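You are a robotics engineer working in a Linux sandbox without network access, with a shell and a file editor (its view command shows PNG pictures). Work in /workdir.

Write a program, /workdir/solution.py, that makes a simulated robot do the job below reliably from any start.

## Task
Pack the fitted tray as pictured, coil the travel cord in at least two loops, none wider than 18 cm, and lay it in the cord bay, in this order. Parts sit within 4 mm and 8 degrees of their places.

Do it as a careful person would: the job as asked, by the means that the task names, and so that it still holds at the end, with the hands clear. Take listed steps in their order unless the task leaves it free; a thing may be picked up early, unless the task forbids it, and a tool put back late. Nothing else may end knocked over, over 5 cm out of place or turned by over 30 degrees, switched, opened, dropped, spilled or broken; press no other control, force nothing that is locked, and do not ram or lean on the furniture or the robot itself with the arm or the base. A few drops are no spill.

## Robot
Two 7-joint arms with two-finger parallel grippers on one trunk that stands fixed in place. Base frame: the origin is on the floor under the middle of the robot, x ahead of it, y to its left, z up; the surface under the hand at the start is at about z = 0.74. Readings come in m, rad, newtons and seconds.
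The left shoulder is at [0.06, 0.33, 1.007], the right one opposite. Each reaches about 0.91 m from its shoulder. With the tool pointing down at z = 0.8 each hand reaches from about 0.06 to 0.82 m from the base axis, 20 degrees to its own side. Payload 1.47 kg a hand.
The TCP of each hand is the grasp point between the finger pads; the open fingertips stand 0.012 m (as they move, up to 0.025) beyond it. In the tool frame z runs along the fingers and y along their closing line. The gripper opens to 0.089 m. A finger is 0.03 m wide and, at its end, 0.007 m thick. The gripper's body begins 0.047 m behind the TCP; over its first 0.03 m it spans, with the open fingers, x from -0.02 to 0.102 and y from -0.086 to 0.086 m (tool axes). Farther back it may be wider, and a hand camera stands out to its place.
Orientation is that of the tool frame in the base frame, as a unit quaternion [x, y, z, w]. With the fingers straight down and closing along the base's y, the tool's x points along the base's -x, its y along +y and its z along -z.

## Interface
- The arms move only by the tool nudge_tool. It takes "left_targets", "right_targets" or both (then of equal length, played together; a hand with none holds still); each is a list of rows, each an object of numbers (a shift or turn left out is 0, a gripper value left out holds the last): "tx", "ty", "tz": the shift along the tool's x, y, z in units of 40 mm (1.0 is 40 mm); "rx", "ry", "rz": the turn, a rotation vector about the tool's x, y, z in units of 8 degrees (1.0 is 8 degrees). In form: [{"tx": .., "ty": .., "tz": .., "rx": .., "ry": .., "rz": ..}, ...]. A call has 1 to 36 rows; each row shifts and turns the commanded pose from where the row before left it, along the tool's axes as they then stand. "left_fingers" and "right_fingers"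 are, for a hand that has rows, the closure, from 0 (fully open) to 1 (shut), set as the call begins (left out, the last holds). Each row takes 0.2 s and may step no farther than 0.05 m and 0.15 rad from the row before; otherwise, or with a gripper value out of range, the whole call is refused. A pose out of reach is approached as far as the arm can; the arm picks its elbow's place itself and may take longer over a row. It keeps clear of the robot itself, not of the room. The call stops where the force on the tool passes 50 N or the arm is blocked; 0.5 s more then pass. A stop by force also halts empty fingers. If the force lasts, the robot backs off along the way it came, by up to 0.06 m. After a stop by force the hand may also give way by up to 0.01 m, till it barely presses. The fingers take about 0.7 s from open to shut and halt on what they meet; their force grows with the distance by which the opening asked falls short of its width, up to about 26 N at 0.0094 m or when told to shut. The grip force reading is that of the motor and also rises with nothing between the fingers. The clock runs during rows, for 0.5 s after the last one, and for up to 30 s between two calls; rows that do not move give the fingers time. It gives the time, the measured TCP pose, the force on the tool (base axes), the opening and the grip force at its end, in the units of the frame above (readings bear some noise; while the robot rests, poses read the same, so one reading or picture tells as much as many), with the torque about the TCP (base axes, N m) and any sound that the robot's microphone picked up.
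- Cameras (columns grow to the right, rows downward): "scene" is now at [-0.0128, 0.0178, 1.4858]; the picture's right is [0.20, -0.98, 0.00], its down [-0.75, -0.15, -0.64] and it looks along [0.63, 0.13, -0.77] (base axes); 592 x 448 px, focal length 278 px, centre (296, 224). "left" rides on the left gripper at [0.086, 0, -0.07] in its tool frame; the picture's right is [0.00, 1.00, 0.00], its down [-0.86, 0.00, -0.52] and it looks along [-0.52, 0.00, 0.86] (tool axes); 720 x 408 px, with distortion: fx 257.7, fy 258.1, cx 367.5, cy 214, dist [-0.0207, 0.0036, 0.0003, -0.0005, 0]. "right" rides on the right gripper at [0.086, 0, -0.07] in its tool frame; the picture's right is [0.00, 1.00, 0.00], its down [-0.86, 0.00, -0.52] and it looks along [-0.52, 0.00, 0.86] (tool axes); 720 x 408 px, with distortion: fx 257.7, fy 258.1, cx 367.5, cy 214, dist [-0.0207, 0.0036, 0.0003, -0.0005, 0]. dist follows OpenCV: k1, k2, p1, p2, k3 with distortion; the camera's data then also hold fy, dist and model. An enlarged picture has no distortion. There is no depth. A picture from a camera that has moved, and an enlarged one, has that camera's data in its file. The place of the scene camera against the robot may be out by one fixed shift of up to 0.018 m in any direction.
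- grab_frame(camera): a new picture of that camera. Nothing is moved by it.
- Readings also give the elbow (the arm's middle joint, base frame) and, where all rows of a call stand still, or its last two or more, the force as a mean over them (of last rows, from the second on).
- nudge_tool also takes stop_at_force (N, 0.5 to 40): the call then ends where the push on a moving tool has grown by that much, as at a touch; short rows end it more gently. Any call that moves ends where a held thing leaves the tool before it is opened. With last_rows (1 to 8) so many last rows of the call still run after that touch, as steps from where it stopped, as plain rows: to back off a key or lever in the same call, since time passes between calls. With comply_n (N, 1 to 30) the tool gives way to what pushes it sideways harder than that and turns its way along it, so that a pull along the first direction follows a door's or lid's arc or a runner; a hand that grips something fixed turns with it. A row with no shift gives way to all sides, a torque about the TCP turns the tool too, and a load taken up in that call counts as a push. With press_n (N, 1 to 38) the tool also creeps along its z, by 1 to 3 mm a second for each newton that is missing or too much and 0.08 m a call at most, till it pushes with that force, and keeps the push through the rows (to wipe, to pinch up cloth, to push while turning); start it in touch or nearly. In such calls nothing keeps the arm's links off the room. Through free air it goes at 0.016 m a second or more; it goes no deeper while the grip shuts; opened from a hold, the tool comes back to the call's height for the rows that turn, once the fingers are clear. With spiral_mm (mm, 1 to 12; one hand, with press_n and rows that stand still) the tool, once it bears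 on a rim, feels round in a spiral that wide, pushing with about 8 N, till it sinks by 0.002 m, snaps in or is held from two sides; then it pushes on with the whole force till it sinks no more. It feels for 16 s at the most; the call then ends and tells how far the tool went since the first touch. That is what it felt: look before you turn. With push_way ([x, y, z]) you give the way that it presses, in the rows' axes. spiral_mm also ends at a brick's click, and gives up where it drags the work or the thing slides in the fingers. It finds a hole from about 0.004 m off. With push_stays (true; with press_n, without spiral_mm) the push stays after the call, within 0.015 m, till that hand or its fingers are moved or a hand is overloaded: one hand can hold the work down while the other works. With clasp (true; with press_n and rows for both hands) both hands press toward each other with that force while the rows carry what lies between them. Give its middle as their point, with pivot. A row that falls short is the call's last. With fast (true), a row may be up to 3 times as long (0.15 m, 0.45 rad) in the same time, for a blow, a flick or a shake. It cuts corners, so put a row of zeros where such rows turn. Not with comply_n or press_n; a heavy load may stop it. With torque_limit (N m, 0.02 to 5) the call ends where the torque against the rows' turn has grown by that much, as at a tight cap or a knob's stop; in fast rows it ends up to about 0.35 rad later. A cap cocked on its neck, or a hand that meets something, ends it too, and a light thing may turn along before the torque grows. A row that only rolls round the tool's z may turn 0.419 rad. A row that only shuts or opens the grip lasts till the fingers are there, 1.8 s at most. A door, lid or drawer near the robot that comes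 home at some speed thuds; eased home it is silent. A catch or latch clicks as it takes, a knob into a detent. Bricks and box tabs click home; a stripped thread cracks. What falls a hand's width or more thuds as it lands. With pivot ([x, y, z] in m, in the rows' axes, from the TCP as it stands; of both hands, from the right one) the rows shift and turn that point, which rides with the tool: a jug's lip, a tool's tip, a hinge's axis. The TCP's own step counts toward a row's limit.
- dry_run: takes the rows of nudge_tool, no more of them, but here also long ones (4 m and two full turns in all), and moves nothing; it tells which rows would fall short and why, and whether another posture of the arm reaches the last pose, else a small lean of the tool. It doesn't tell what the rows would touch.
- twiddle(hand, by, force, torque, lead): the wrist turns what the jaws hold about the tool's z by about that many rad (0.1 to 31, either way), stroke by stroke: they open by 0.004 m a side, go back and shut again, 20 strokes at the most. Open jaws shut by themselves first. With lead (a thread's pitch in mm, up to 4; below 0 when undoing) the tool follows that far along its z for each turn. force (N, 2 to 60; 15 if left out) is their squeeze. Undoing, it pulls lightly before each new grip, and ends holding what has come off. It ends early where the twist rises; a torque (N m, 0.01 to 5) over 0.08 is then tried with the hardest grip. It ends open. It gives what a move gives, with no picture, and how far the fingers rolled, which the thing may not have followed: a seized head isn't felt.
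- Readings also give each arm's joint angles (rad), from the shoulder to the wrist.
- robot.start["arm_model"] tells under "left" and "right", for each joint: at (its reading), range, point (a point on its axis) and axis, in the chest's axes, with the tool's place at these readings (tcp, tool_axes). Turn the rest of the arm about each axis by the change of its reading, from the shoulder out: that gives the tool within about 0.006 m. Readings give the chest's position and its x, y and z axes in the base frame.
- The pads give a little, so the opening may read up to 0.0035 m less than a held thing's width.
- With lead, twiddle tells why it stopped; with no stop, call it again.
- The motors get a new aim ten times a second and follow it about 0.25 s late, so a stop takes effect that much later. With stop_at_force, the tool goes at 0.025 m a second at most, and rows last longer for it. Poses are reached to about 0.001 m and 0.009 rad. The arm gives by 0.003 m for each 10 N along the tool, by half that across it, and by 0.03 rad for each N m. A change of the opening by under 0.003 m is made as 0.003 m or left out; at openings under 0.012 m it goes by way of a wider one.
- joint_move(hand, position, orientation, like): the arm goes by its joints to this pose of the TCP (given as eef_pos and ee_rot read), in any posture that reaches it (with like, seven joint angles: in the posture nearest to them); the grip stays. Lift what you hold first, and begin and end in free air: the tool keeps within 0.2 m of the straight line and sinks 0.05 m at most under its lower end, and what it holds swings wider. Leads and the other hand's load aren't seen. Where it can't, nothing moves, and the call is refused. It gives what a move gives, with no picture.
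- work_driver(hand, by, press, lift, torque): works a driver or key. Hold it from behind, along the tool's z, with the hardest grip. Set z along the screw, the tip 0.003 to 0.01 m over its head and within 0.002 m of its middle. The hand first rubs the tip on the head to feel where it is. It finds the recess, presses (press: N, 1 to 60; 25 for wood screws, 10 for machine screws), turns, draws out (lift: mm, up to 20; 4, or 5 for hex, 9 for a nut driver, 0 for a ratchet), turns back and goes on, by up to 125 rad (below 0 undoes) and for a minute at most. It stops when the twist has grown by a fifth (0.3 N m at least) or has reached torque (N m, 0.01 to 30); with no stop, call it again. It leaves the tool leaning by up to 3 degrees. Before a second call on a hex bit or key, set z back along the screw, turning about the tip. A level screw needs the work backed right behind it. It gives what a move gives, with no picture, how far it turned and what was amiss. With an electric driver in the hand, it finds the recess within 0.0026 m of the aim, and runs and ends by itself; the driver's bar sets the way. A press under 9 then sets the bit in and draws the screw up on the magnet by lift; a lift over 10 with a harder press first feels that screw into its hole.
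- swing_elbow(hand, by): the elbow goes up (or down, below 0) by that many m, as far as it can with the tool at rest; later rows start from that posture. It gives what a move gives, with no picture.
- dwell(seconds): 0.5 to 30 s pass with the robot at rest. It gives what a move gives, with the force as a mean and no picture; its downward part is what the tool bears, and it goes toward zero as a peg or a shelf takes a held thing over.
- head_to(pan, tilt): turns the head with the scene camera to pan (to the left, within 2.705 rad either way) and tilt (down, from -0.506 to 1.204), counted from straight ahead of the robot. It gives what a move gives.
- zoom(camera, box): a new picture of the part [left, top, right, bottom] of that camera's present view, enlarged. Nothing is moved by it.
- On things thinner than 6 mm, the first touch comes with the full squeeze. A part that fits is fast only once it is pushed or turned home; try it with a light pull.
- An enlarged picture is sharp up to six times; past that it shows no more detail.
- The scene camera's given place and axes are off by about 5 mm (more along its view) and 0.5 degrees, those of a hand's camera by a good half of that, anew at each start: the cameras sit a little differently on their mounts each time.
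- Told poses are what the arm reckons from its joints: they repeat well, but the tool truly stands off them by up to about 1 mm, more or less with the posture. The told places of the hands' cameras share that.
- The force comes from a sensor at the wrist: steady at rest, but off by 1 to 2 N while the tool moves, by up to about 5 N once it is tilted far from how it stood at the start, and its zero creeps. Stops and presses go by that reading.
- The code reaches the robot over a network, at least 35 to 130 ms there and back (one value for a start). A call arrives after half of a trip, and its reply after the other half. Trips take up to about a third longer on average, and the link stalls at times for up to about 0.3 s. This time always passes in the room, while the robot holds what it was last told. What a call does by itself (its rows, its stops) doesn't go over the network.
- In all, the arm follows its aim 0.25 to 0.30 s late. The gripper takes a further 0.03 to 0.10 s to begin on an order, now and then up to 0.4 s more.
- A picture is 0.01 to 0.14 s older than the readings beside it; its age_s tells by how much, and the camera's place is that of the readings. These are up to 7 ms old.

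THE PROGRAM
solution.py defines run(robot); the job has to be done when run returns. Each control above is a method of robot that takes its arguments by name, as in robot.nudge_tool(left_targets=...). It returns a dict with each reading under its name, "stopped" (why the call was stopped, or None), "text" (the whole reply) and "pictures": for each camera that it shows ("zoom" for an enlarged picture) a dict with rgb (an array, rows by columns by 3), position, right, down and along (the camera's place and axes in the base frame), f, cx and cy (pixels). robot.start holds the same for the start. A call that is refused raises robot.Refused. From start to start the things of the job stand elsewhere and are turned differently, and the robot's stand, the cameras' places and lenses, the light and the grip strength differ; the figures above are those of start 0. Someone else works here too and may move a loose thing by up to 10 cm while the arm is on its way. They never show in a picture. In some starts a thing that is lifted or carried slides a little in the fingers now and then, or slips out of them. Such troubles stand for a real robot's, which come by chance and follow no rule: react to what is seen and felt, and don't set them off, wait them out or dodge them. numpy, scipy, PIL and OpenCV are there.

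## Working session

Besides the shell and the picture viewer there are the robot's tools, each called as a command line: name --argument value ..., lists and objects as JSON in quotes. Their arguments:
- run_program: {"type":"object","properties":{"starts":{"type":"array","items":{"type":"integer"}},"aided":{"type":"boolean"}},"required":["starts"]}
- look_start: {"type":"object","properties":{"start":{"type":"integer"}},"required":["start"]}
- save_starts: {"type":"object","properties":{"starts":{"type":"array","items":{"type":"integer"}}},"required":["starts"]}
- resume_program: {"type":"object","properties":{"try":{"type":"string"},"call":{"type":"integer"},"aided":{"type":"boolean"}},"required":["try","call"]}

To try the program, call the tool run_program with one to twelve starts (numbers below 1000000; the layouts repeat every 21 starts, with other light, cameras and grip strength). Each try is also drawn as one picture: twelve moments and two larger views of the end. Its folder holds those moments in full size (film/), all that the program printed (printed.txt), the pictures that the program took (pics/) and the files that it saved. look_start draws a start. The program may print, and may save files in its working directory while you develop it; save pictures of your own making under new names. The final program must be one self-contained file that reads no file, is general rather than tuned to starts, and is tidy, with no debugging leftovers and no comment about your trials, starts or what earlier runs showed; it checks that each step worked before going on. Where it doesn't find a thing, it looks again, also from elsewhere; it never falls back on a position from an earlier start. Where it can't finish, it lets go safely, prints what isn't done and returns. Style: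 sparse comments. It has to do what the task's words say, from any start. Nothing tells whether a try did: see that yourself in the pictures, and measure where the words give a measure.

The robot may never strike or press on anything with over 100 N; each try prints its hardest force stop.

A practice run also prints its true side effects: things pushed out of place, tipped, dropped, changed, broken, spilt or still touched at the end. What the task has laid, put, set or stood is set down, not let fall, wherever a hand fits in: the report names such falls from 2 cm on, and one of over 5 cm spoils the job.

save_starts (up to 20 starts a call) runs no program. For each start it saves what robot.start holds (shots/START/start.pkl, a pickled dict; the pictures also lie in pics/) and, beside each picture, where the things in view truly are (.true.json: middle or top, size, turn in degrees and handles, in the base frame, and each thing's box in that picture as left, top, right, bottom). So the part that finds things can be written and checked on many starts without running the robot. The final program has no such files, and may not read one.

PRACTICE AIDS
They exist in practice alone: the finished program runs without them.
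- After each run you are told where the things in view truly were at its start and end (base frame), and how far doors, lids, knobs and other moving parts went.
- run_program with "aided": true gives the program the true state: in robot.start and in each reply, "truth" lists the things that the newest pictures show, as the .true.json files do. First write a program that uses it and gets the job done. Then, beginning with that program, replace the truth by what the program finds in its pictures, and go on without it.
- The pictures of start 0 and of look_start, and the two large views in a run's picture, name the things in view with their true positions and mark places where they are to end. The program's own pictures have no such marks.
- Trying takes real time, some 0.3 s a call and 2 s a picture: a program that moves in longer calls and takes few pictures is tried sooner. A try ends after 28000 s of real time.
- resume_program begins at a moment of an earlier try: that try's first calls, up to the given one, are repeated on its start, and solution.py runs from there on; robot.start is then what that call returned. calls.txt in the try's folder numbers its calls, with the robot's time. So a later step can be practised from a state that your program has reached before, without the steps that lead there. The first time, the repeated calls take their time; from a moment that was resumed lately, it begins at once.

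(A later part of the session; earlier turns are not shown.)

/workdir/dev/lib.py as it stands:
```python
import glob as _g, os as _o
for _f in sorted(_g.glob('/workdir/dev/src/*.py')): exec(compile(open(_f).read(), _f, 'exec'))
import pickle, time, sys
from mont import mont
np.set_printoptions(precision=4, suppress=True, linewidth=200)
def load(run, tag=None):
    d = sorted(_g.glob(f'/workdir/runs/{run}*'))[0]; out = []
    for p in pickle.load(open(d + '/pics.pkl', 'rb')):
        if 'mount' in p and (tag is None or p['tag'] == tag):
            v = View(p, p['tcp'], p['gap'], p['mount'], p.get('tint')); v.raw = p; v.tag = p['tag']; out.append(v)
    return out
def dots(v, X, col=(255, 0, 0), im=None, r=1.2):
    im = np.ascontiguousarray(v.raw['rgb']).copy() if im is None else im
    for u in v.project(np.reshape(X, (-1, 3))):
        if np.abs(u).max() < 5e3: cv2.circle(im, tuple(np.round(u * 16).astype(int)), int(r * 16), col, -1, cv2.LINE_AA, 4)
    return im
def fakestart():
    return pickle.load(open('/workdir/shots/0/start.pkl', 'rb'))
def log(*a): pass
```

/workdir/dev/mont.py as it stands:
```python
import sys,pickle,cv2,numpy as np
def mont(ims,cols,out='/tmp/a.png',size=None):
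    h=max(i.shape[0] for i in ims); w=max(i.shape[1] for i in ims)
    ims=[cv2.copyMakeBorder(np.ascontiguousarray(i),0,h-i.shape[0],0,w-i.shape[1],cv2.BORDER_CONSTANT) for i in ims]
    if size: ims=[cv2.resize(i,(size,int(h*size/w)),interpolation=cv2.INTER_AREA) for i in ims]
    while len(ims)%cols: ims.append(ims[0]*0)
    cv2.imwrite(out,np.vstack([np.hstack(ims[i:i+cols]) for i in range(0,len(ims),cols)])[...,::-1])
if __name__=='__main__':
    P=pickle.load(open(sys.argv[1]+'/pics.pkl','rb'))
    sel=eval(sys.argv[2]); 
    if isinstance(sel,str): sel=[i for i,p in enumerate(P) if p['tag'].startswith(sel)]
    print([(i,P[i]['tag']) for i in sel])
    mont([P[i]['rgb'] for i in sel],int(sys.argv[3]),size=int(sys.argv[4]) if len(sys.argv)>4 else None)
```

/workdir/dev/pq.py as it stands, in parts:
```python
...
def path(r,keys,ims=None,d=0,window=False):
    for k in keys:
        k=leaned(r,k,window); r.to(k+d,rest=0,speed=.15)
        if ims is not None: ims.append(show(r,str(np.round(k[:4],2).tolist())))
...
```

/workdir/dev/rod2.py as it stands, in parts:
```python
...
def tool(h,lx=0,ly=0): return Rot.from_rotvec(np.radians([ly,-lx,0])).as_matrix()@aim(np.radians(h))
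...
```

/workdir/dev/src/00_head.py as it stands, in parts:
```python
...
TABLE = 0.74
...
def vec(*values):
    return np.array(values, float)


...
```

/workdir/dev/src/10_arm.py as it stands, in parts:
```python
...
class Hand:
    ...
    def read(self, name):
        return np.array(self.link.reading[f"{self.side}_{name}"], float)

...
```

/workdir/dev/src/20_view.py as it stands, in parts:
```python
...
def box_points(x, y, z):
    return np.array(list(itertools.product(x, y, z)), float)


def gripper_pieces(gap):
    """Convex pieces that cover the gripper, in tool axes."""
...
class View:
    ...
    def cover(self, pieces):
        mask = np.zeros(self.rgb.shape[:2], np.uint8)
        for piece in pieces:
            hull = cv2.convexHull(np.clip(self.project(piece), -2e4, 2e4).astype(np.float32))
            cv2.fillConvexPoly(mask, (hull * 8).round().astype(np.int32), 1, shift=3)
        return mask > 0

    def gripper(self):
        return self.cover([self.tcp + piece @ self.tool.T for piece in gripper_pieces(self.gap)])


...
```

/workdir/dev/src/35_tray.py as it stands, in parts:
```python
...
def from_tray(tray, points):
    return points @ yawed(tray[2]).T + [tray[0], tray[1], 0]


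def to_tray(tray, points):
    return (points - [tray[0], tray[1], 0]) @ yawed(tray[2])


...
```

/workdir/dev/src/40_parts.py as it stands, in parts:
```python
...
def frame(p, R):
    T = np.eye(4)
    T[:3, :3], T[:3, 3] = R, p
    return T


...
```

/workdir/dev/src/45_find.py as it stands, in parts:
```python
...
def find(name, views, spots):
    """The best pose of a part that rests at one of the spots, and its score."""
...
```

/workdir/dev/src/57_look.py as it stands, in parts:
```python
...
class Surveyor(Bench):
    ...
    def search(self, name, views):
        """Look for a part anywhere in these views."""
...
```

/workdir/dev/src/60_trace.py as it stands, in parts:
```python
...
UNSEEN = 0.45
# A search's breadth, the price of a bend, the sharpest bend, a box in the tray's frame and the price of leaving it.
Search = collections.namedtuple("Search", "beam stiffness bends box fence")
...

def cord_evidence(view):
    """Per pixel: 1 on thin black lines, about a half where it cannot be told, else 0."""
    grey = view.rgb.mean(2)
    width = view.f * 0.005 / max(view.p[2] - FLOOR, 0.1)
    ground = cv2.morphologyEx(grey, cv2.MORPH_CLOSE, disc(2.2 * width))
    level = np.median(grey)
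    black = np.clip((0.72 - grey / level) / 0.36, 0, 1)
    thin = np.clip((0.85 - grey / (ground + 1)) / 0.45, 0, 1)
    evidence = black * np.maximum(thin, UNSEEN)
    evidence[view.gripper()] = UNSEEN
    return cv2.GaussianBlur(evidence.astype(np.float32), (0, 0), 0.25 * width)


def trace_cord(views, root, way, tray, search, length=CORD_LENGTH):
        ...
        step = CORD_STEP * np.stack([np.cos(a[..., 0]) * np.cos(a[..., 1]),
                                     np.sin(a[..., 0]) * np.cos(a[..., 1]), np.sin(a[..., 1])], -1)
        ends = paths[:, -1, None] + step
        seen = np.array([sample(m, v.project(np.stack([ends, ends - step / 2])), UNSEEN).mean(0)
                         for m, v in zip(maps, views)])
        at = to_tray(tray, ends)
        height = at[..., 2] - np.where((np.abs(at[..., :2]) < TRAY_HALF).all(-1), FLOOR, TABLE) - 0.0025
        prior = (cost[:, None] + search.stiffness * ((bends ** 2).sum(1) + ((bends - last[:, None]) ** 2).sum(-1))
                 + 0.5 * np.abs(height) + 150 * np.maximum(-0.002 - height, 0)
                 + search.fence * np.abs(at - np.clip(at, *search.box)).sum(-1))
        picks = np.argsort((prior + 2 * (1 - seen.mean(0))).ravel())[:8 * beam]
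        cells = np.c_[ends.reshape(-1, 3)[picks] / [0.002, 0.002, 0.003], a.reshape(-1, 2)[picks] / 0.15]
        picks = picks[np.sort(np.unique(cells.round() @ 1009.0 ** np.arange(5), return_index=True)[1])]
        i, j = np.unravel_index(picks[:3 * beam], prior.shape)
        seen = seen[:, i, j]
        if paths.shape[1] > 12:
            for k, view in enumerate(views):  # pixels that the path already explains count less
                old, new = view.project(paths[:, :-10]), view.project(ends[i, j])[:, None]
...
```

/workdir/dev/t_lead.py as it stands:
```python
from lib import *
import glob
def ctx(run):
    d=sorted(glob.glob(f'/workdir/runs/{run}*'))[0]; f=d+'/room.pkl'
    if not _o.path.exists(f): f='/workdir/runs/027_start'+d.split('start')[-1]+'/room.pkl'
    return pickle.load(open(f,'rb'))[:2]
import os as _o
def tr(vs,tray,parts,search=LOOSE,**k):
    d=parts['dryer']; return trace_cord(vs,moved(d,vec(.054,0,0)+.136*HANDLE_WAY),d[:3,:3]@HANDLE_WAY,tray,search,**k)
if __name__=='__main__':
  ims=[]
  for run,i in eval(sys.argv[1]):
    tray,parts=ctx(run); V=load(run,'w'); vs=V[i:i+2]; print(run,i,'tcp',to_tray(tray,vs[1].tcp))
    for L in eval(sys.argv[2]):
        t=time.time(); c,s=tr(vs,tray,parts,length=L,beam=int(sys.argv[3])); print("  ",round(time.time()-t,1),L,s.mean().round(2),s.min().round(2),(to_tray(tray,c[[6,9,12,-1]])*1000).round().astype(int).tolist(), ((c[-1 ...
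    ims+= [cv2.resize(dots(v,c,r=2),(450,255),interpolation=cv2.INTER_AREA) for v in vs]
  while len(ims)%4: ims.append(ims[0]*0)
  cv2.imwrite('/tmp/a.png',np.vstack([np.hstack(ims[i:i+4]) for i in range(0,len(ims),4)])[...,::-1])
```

View /tmp/a.png

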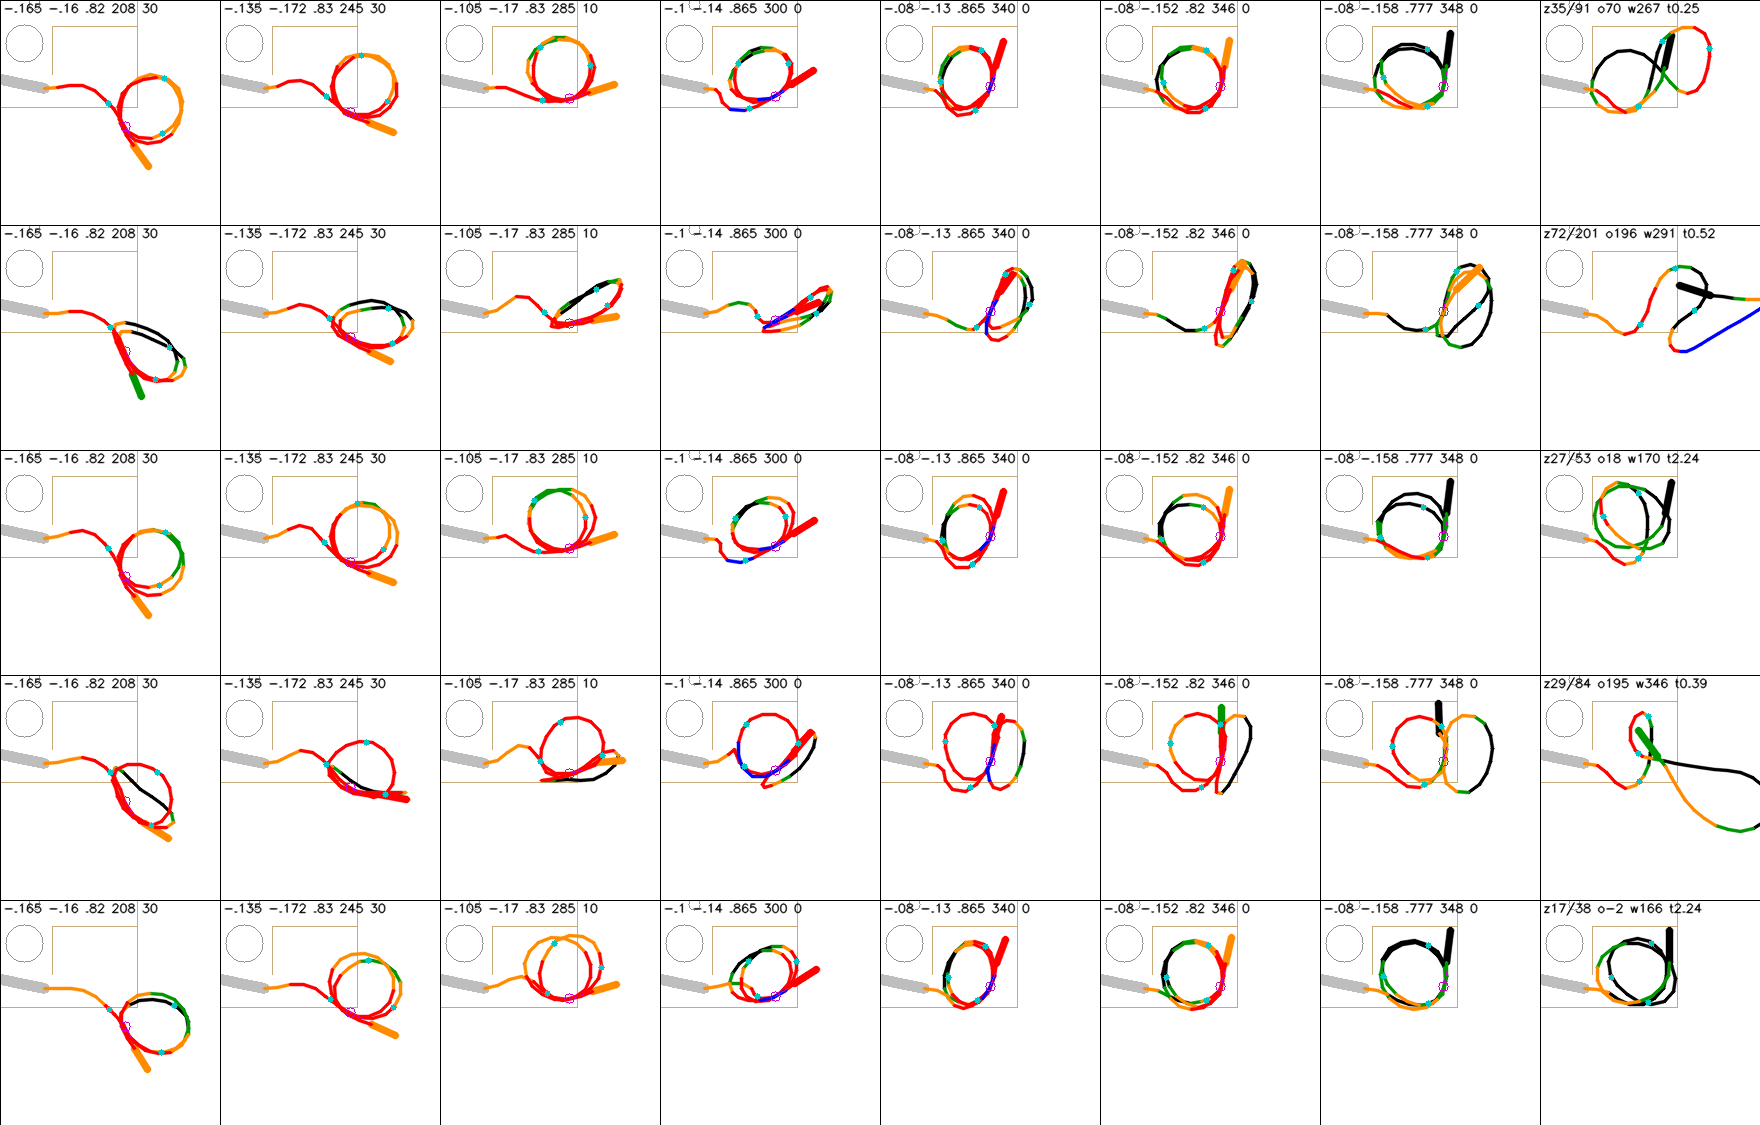

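```bash
cd /workdir; cat > dev/t_tr.py <<'E'
from t_lead import *
run,tag=sys.argv[1:3]; tray,parts=ctx(run); vs=load(run,tag)[:4]
t=time.time(); c,s=tr(vs,tray,parts); print(time.time()-t,s.round(1)); print(to_tray(tray,c)[::10].round(3).tolist())
ims=[cv2.resize(dots(v,c,r=2),(720,408)) for v in vs]
cv2.imwrite('/tmp/a.png',np.vstack([np.hstack(ims[i:i+2]) for i in range(0,len(ims),2)])[...,::-1])
E
python3 dev/t_tr.py 051_start13 a
```

```text
1.321251392364502 [0.7 0.7 0.6 0.6 0.7 0.7 0.6 0.6 0.6 0.6 0.6 0.6 0.6 0.6 0.7 0.7 0.6 0.7 0.7 0.7 0.7 0.7 0.7 0.7 0.7 0.7 0.7 0.7 0.7 0.7 0.7 0.7 0.7 0.7 0.7 0.7 0.7 0.7 0.7 0.7 0.7 0.7 0.7 0.7 0.7 0.7 0.7 0.7 0.7
 0.7 0.7 0.7 0.7 0.7 0.7 0.7 0.7 0.7 0.7 0.7 0.7 0.6 0.6 0.7 0.7 0.6 0.6 0.6 0.6 0.6 0.5 0.4 0.5 0.6 0.7 0.7 0.6 0.6 0.5 0.5 0.4 0.4 0.4 0.5 0.5 0.5 0.5 0.5 0.5 0.5 0.6 0.5 0.6 0.7 0.7 0.7 0.6 0.6
 0.6 0.7 0.7 0.7 0.6 0.6 0.6 0.6 0.6 0.5 0.5 0.5]
[[-0.079, 0.006, 0.781], [-0.152, -0.037, 0.776], [-0.176, 0.053, 0.756], [-0.193, 0.148, 0.742], [-0.283, 0.164, 0.742], [-0.335, 0.082, 0.742], [-0.407, 0.013, 0.743], [-0.422, -0.077, 0.777], [-0.392, -0.168, 0.783], [-0.338, -0.238, 0.831], [-0.274, -0.292, 0.885], [-0.202, -0.334, 0.937]]
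```

View /tmp/a.png

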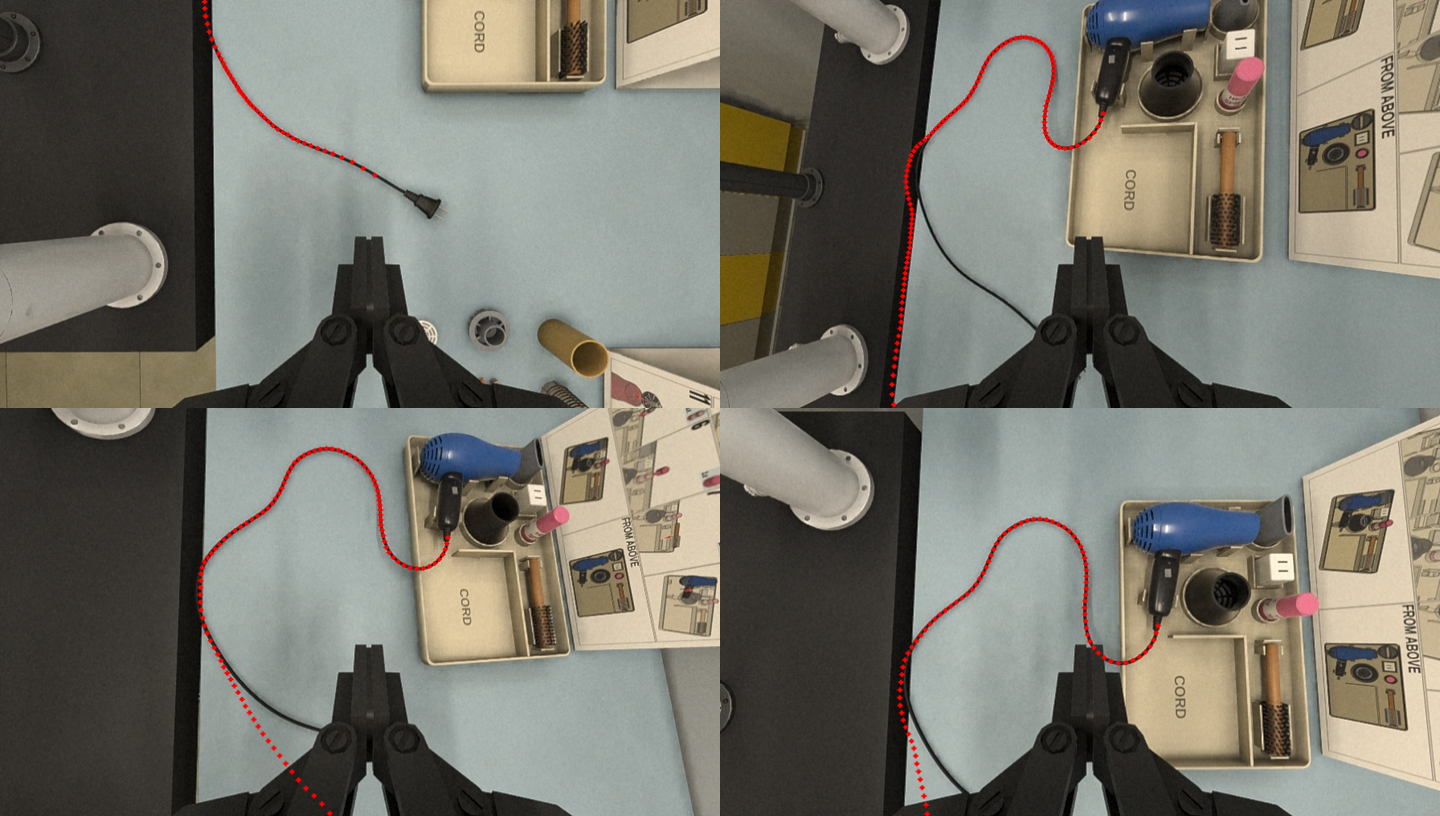

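```bash
cd /workdir; python3 - <<'E'
p='dev/src/60_trace.py'; s=open(p).read()
a=s.index("# A search's breadth"); b=s.index("\n\ndef cord_evidence")
s=s[:a]+'''# A search's breadth, the price of a bend, the sharpest bend, the price of height, and its box in the tray's frame.
Search = collections.namedtuple("Search", "beam stiffness bends weight box")
LOOSE = Search(800, 2.0, 4, 5, vec((-0.5, -0.9, 0), (0.3, 0.5, 0.79)))
LIFTED = Search(2500, 2.0, 4, 0.5, vec((-0.5, -0.9, 0), (0.3, 0.5, 0.815)))
COILED = Search(1200, 0.8, 6, 0.5, vec((-0.125, -0.188, 0), (0.047, 0.01, 0.795)))
'''+s[b:]
s=s.replace("+ 0.5 * np.abs(height)","+ search.weight * np.abs(height)").replace("+ search.fence * np.abs(at","+ 100 * np.abs(at")
open(p,'w').write(s)
E
cat > dev/t_all.py <<'E'
import lib
from t_lead import *
import os
D=[]
for f in sorted(glob.glob('/workdir/runs/*/trace_*.npy')):
    run=f.split('/')[3]; tag=os.path.basename(f)[6:-4]
    if int(run[:3])<48 or tag=='z' or tag[0] not in sys.argv[2]: continue
    tray,parts=ctx(run); vs=load(run,tag)[:4]; c=np.load(f)
    near=from_tray(tray,vec(-.13,-.348,.74)) if tag=='a' else c[-1]
    T,sc=find('plug',vs,near*[1,1,0]+box_points(*[np.arange(-.06,.06,.004)]*2,[TABLE])); ref=T[:3,3]-.034*T[:3,0]
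    D.append((run,tag,(tray,parts),vs,ref,sc))
print([d[0][4:].replace('start','')+d[1]+'%.2f'%d[5] for d in D])
for par in eval(sys.argv[1]):
    out=[]; t=time.time()
    for run,tag,(tray,parts),vs,ref,_ in D:
        c,s=tr(vs,tray,parts,par); out.append(f"{np.linalg.norm((c[-1]-ref)[:2])*1000:.0f}")
    print(par[:4],round((time.time()-t)/len(D),1),*out,flush=True)
E
python3 dev/t_all.py "[LOOSE,LOOSE._replace(weight=2),LOOSE._replace(weight=10),LOOSE._replace(beam=400)]" ac
```

```text
['10a0.39', '11a0.39', '11c00.72', '8a0.38', '8c00.73', '8c10.74', '3a0.32', '3c00.72', '12a0.40', '13a0.35', '15a0.26', '15c00.58', '16a0.41', '16c00.66', '17a0.33', '18a0.35', '19a0.28', '19c00.60', '21a0.24', '22a0.43', '22c00.73', '23a0.37', '24a0.32', '24c00.72']
(800, 2.0, 4, 5) 2.7 3 2 5 1 5 1 0 5 2 8 11 5 3 3 1 5 1 7 4 2 1 12 6 4
(800, 2.0, 4, 2) 2.6 4 3 5 3 2 3 1 1 2 8 13 5 4 0 1 5 2 4 1 4 7 13 4 7
(800, 2.0, 4, 10) 2.7 2 3 6 4 5 3 0 1 320 7 11 7 3 6 2 1 1 0 320 0 1 2 5 8
(400, 2.0, 4, 5) 1.4 4 2 5 1 5 1 0 5 3 9 324 5 3 3 2 322 1 7 3 8 1 12 6 4
```

```bash
cd /workdir; sed -i 's/LOOSE = Search(800, 2.0, 4, 5,/LOOSE = Search(1200, 2.0, 4, 3.5,/' dev/src/60_trace.py; cat > dev/cw2.py <<'E'
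from lib import *
# cw2.py "RUN,RUN" tag "idx list" width [crop x0 y0 x1 y1 fractions]
import glob
rows=[]; w=int(sys.argv[4]); crop=eval(sys.argv[5]) if len(sys.argv)>5 else (0,0,1,1)
for run in sys.argv[1].split(','):
    d=sorted(glob.glob(f'/workdir/runs/{run}*'))[0]; P=[p for p in pickle.load(open(d+'/pics.pkl','rb')) if p['tag'] in sys.argv[2].split(',')]; r=[]
    for i in eval(sys.argv[3]):
        m=P[i]['rgb'] if i<len(P) else P[0]['rgb']*0; H,W=m.shape[:2]; m=m[int(crop[1]*H):int(crop[3]*H),int(crop[0]*W):int(crop[2]*W)]; m=(255*(m/255)**.75).astype(np.uint8)
        m=cv2.resize(m,(w,int(w*17/30*(crop[3]-crop[1])/(crop[2]-crop[0]))),interpolation=cv2.INTER_AREA); cv2.putText(m,f'{run[-7:]} {i}',(5,15),0,.5,(255,255,0),1); r.append(m)
    rows.append(np.hstack(r))
cv2.imwrite('/tmp/a.png',np.vstack(rows)[...,::-1])
E
python3 dev/cw2.py 051_start15,051_start24,051_start19,051_start16,051_start22 w "[2,4,5,6]" 450
```

```text
(no output)
```

View /tmp/a.png

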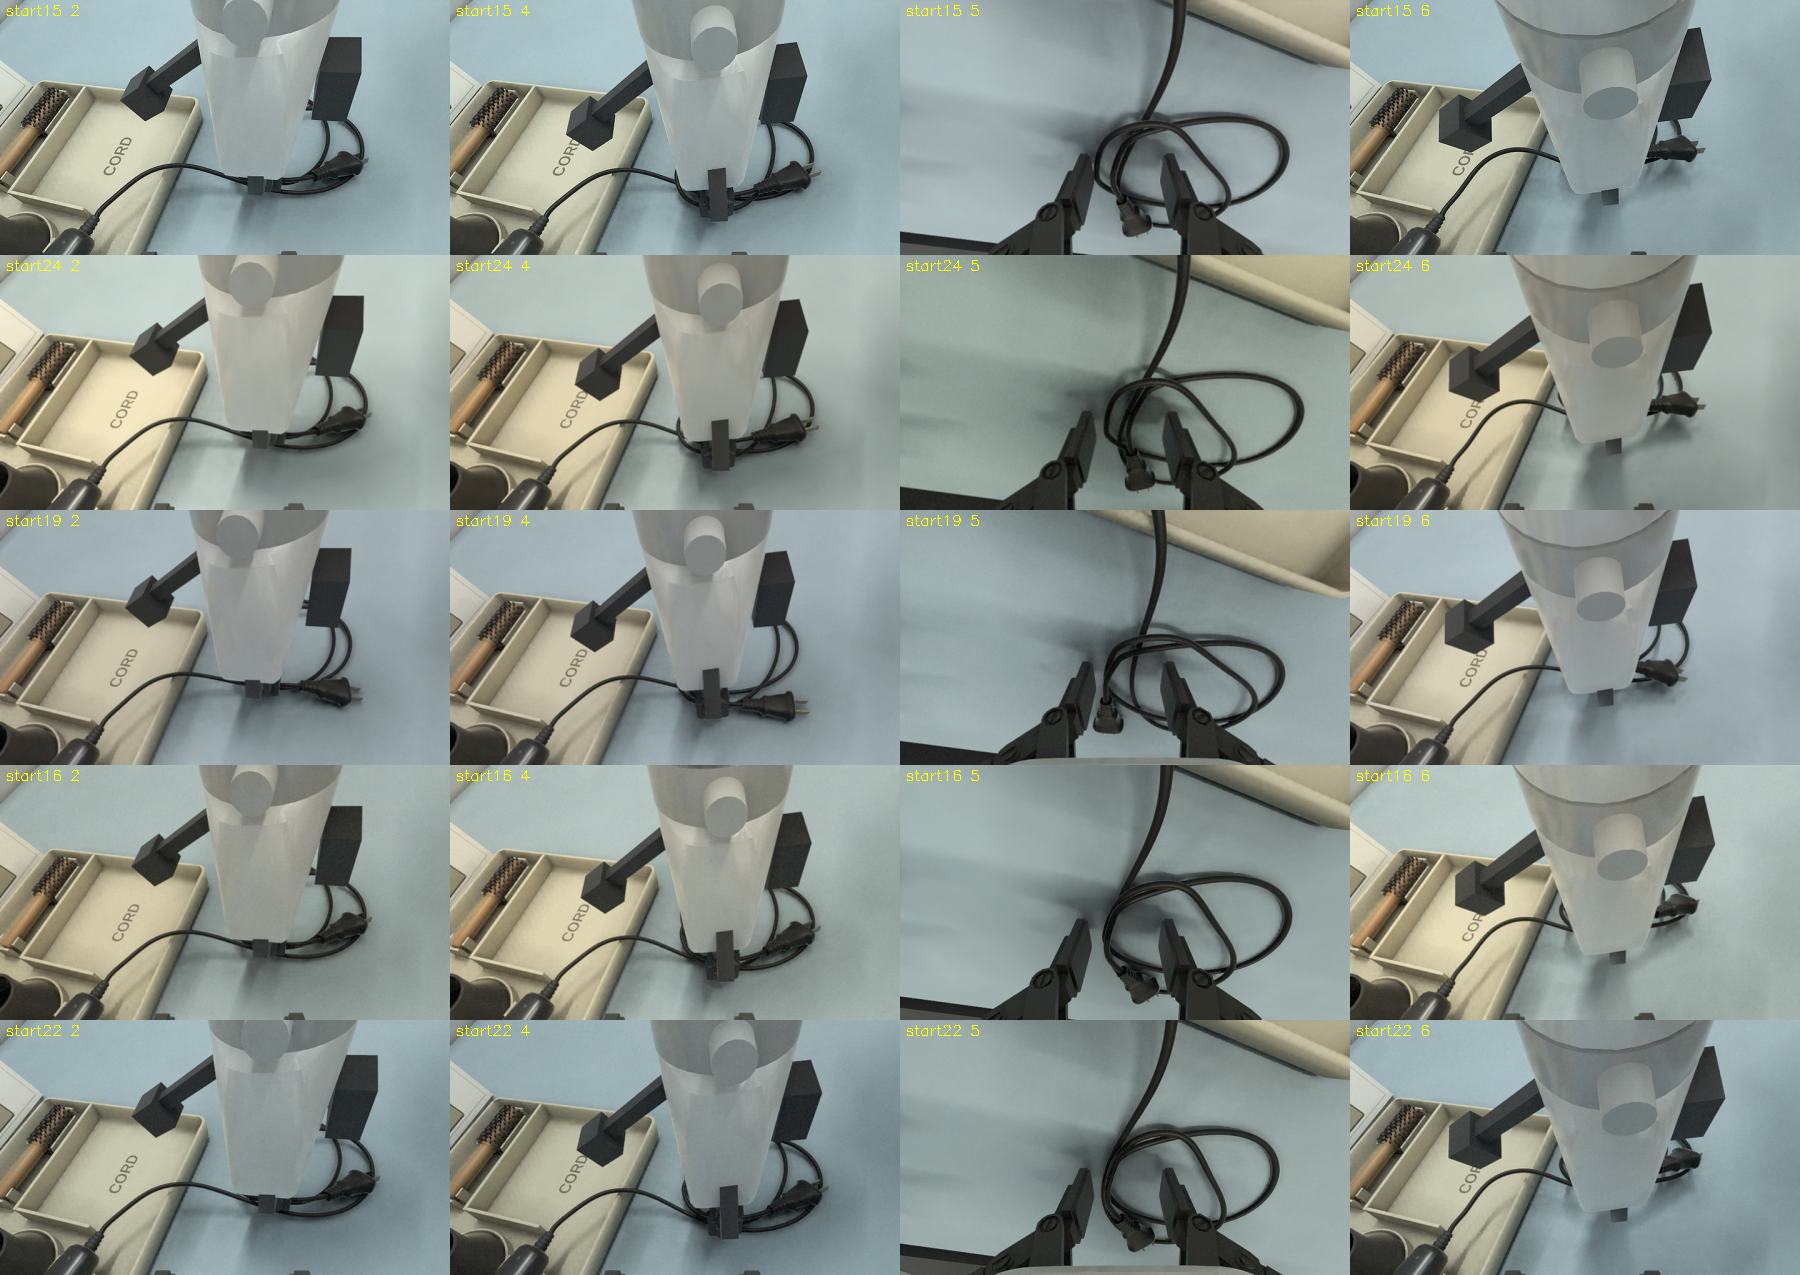

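```bash
cd /workdir; python3 dev/cw2.py 051_start15,051_start24,051_start19,051_start16,051_start22 w "[3,5,7,9]" 440 "(.3,.1,.9,1)"; for s in 15 24 19 16 22; do sed -n '/PACKED/,$p' runs/051_start$s/log.txt | grep '^touch\|^pinch' | tr '\n' ';'; echo; done
```

```text
touch 0.7396 #90;pinch 0.0048 6.7 #90;pinch 0.0043 27.7 #90;touch 0.7397 #96;pinch 0.0084 17.4 #96;pinch 0.0084 20.6 #96;
touch 0.7399 #100;pinch 0.0044 28.3 #100;touch 0.74 #106;pinch 0.0079 22.7 #106;
touch 0.74 #110;pinch 0.0056 5.2 #110;pinch 0.0048 17.9 #110;pinch 0.0048 21.2 #110;touch 0.7403 #116;pinch 0.0067 14.7 #116;pinch 0.0059 17.3 #116;pinch 0.0081 7.7 #116;pinch 0.0067 16.6 #116;touch 0.7402 #124;pinch 0.0067 10.5 #124;pinch 0.0053 18.5 #124;pinch 0.0059 21.0 #124;
touch 0.7401 #95;pinch 0.0048 4.8 #95;pinch 0.0048 21.9 #95;touch 0.74 #101;pinch 0.0045 28.2 #101;
touch 0.7398 #90;pinch 0.0043 28.3 #90;touch 0.7394 #96;pinch 0.0052 4.6 #96;pinch 0.0043 27.2 #96;
```

View /tmp/a.png

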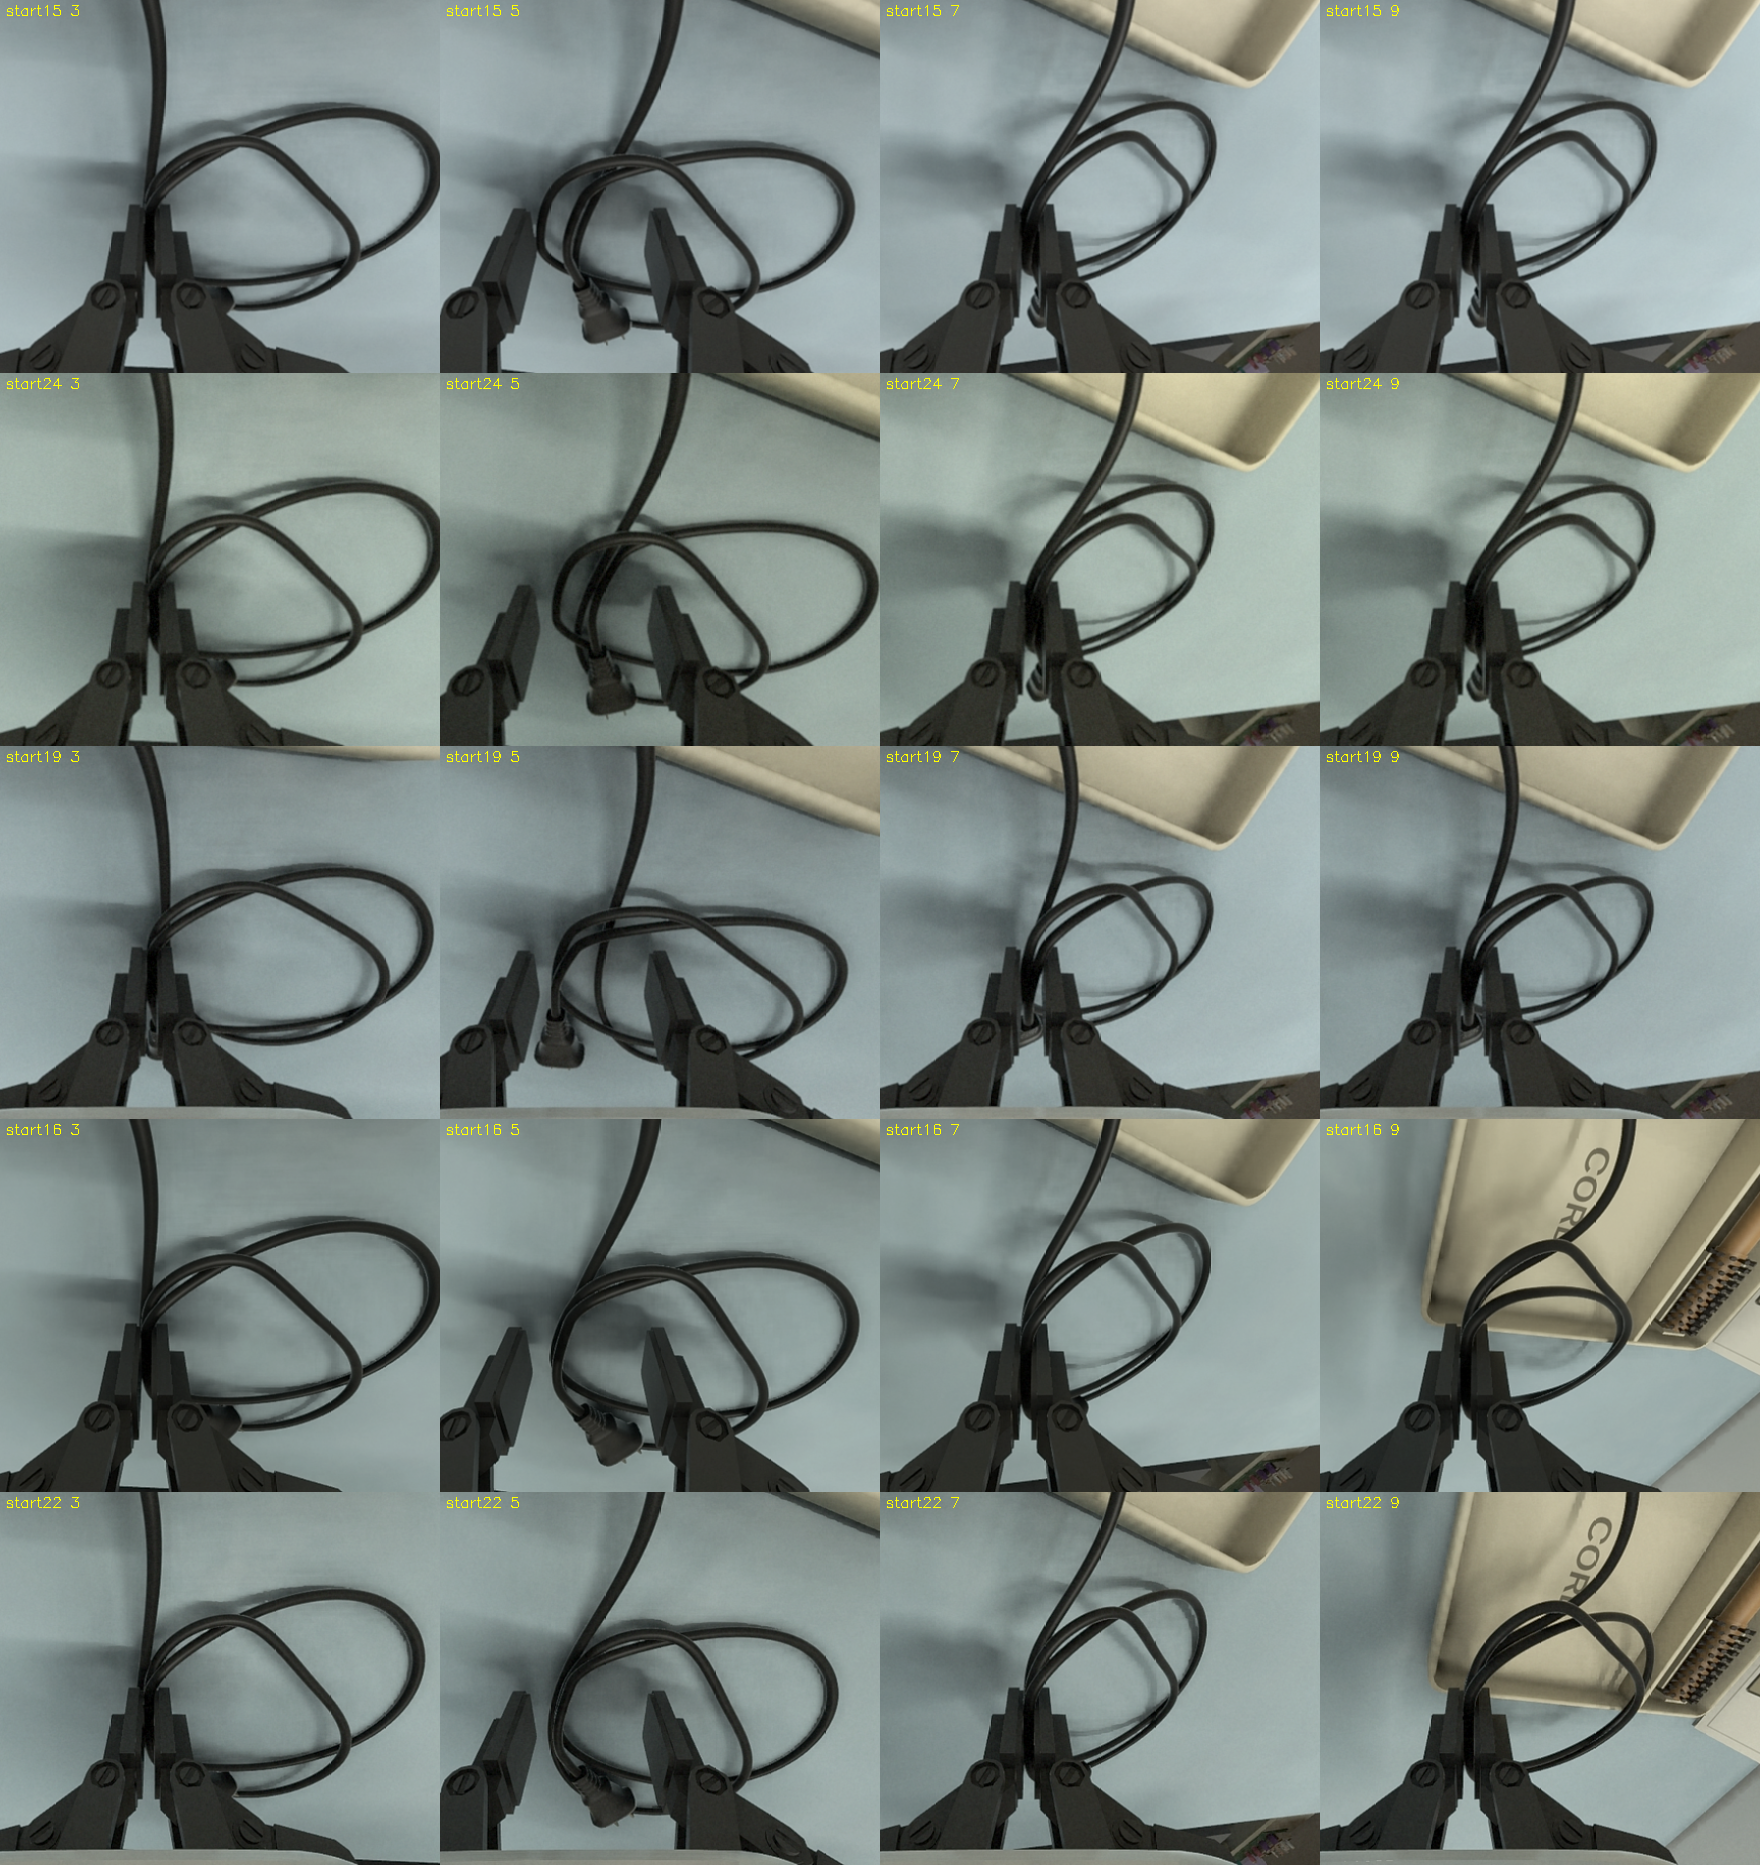

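```bash
cd /workdir; cat > dev/t_held.py <<'E'
import lib
from t_lead import *
C=[('051_start15',6,1),('051_start24',6,1),('051_start16',6,1),('051_start22',6,1),('048_start8',6,1),('048_start11',6,1),('050',14,1),('051_start19',14,1),('051_start19',6,0),('050',6,0)]
def body(v): return [v.tcp+p@v.tool.T for p in [box_points((-.04,.04),(-.055,.055),(-.3,-.047)),box_points((.06,.105),(-.02,.02),(-.1,-.05))]+gripper_pieces(v.gap)]
for run,i,held in C:
    tray,parts=ctx(run); vs=load(run,'w')[i:i+2]; out=[]
    g=vs[0].gripper()|vs[0].cover(body(vs[1])); vs[0].gripper=lambda g=g:g
    for L in (.13,.15,.17,.2):
        c,s=tr(vs,tray,parts,LIFTED._replace(beam=1200),length=L); out.append(((c[-1]-vs[1].tcp)@vs[1].tool*1000).round().astype(int).tolist())
    print(run,i,held,round(vs[1].gap,4),out,(c[8::2,2]*1000).round(),s[10:].round(1))
E
python3 dev/t_held.py
```

```text
051_start15 6 1 0.0079 [[162, 63, 70], [164, 82, 77], [166, 102, 82], [169, 130, 90]] [753. 747. 746. 746. 746. 746. 746.] [0.4 0.4 0.4 0.4 0.4 0.4 0.4 0.4 0.4 0.4]
051_start24 6 1 0.0079 [[148, 61, 72], [148, 80, 77], [148, 100, 83], [149, 129, 90]] [757. 749. 746. 746. 746. 746. 746.] [0.5 0.4 0.4 0.4 0.4 0.4 0.4 0.4 0.4 0.4]
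051_start16 6 1 0.0045 [[145, 63, 72], [143, 82, 77], [141, 101, 82], [138, 130, 90]] [756. 749. 746. 746. 746. 746. 746.] [0.4 0.4 0.4 0.4 0.4 0.4 0.4 0.4 0.4 0.4]
051_start22 6 1 0.0043 [[146, 68, 72], [145, 87, 79], [143, 106, 84], [141, 135, 92]] [753. 748. 747. 747. 747. 747. 747.] [0.4 0.4 0.4 0.4 0.4 0.4 0.4 0.4 0.4 0.4]
048_start8 6 1 0.0051 [[130, 50, 69], [120, 67, 73], [110, 84, 78], [109, 115, 86]] [756. 750. 746. 746. 746. 746. 746.] [0.6 0.5 0.4 0.4 0.5 0.4 0.4 0.4 0.4 0.4]
048_start11 6 1 0.0044 [[147, 63, 72], [147, 81, 78], [144, 100, 83], [138, 129, 90]] [754. 747. 746. 746. 746. 746. 746.] [0.5 0.5 0.5 0.5 0.5 0.5 0.5 0.5 0.5 0.5]
050 14 1 0.0044 [[73, 9, 19], [55, 5, 27], [37, 2, 35], [10, 0, 48]] [793. 792. 786. 778. 769. 761. 752.] [0.9 0.8 0.7 0.7 0.7 0.7 0.7 0.7 0.7 0.7]
051_start19 14 1 0.0059 [[124, 58, 69], [117, 76, 75], [124, 95, 81], [120, 123, 89]] [754. 747. 746. 746. 746. 746. 746.] [0.5 0.4 0.4 0.4 0.5 0.4 0.4 0.4 0.5 0.4]
051_start19 6 0 0.0101 [[63, 16, 44], [45, 15, 53], [31, 14, 65], [-6, -1, 53]] [781. 780. 774. 768. 762. 755. 749.] [0.7 0.7 0.7 0.7 0.7 0.7 0.7 0.7 0.7 0.7]
050 6 0 0.0064 [[81, 17, 46], [63, 17, 58], [39, 13, 62], [5, 1, 57]] [788. 783. 774. 764. 758. 751. 745.] [0.9 0.9 0.7 0.7 0.7 0.7 0.7 0.7 0.7 0.7]
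```

```bash
cd /workdir; python3 - <<'E'
import pickle,cv2,numpy as np
rows=[]
for s in (16,22,19):
    P=pickle.load(open(f'runs/051_start{s}/pics.pkl','rb')); W=[p for p in P if p['tag']=='w'][-6:]; Z=[p for p in P if p['tag']=='z']
    f=lambda m,c:cv2.resize((255*(m[int(c[1]*m.shape[0]):int(c[3]*m.shape[0]),int(c[0]*m.shape[1]):int(c[2]*m.shape[1])]/255)**.75).astype(np.uint8),(370,330),interpolation=cv2.INTER_AREA)
    rows.append(np.hstack([f(W[1]['rgb'],(.3,0,.95,1)),f(W[3]['rgb'],(.3,0,.95,1)),f(W[4]['rgb'],(0,0,.65,1)),f(W[5]['rgb'],(.3,0,.95,1)),f(Z[1]['rgb'],(.2,0,.75,.85))]))
cv2.imwrite('/tmp/a.png',np.vstack(rows)[...,::-1])
E
```

```text
(no output)
```

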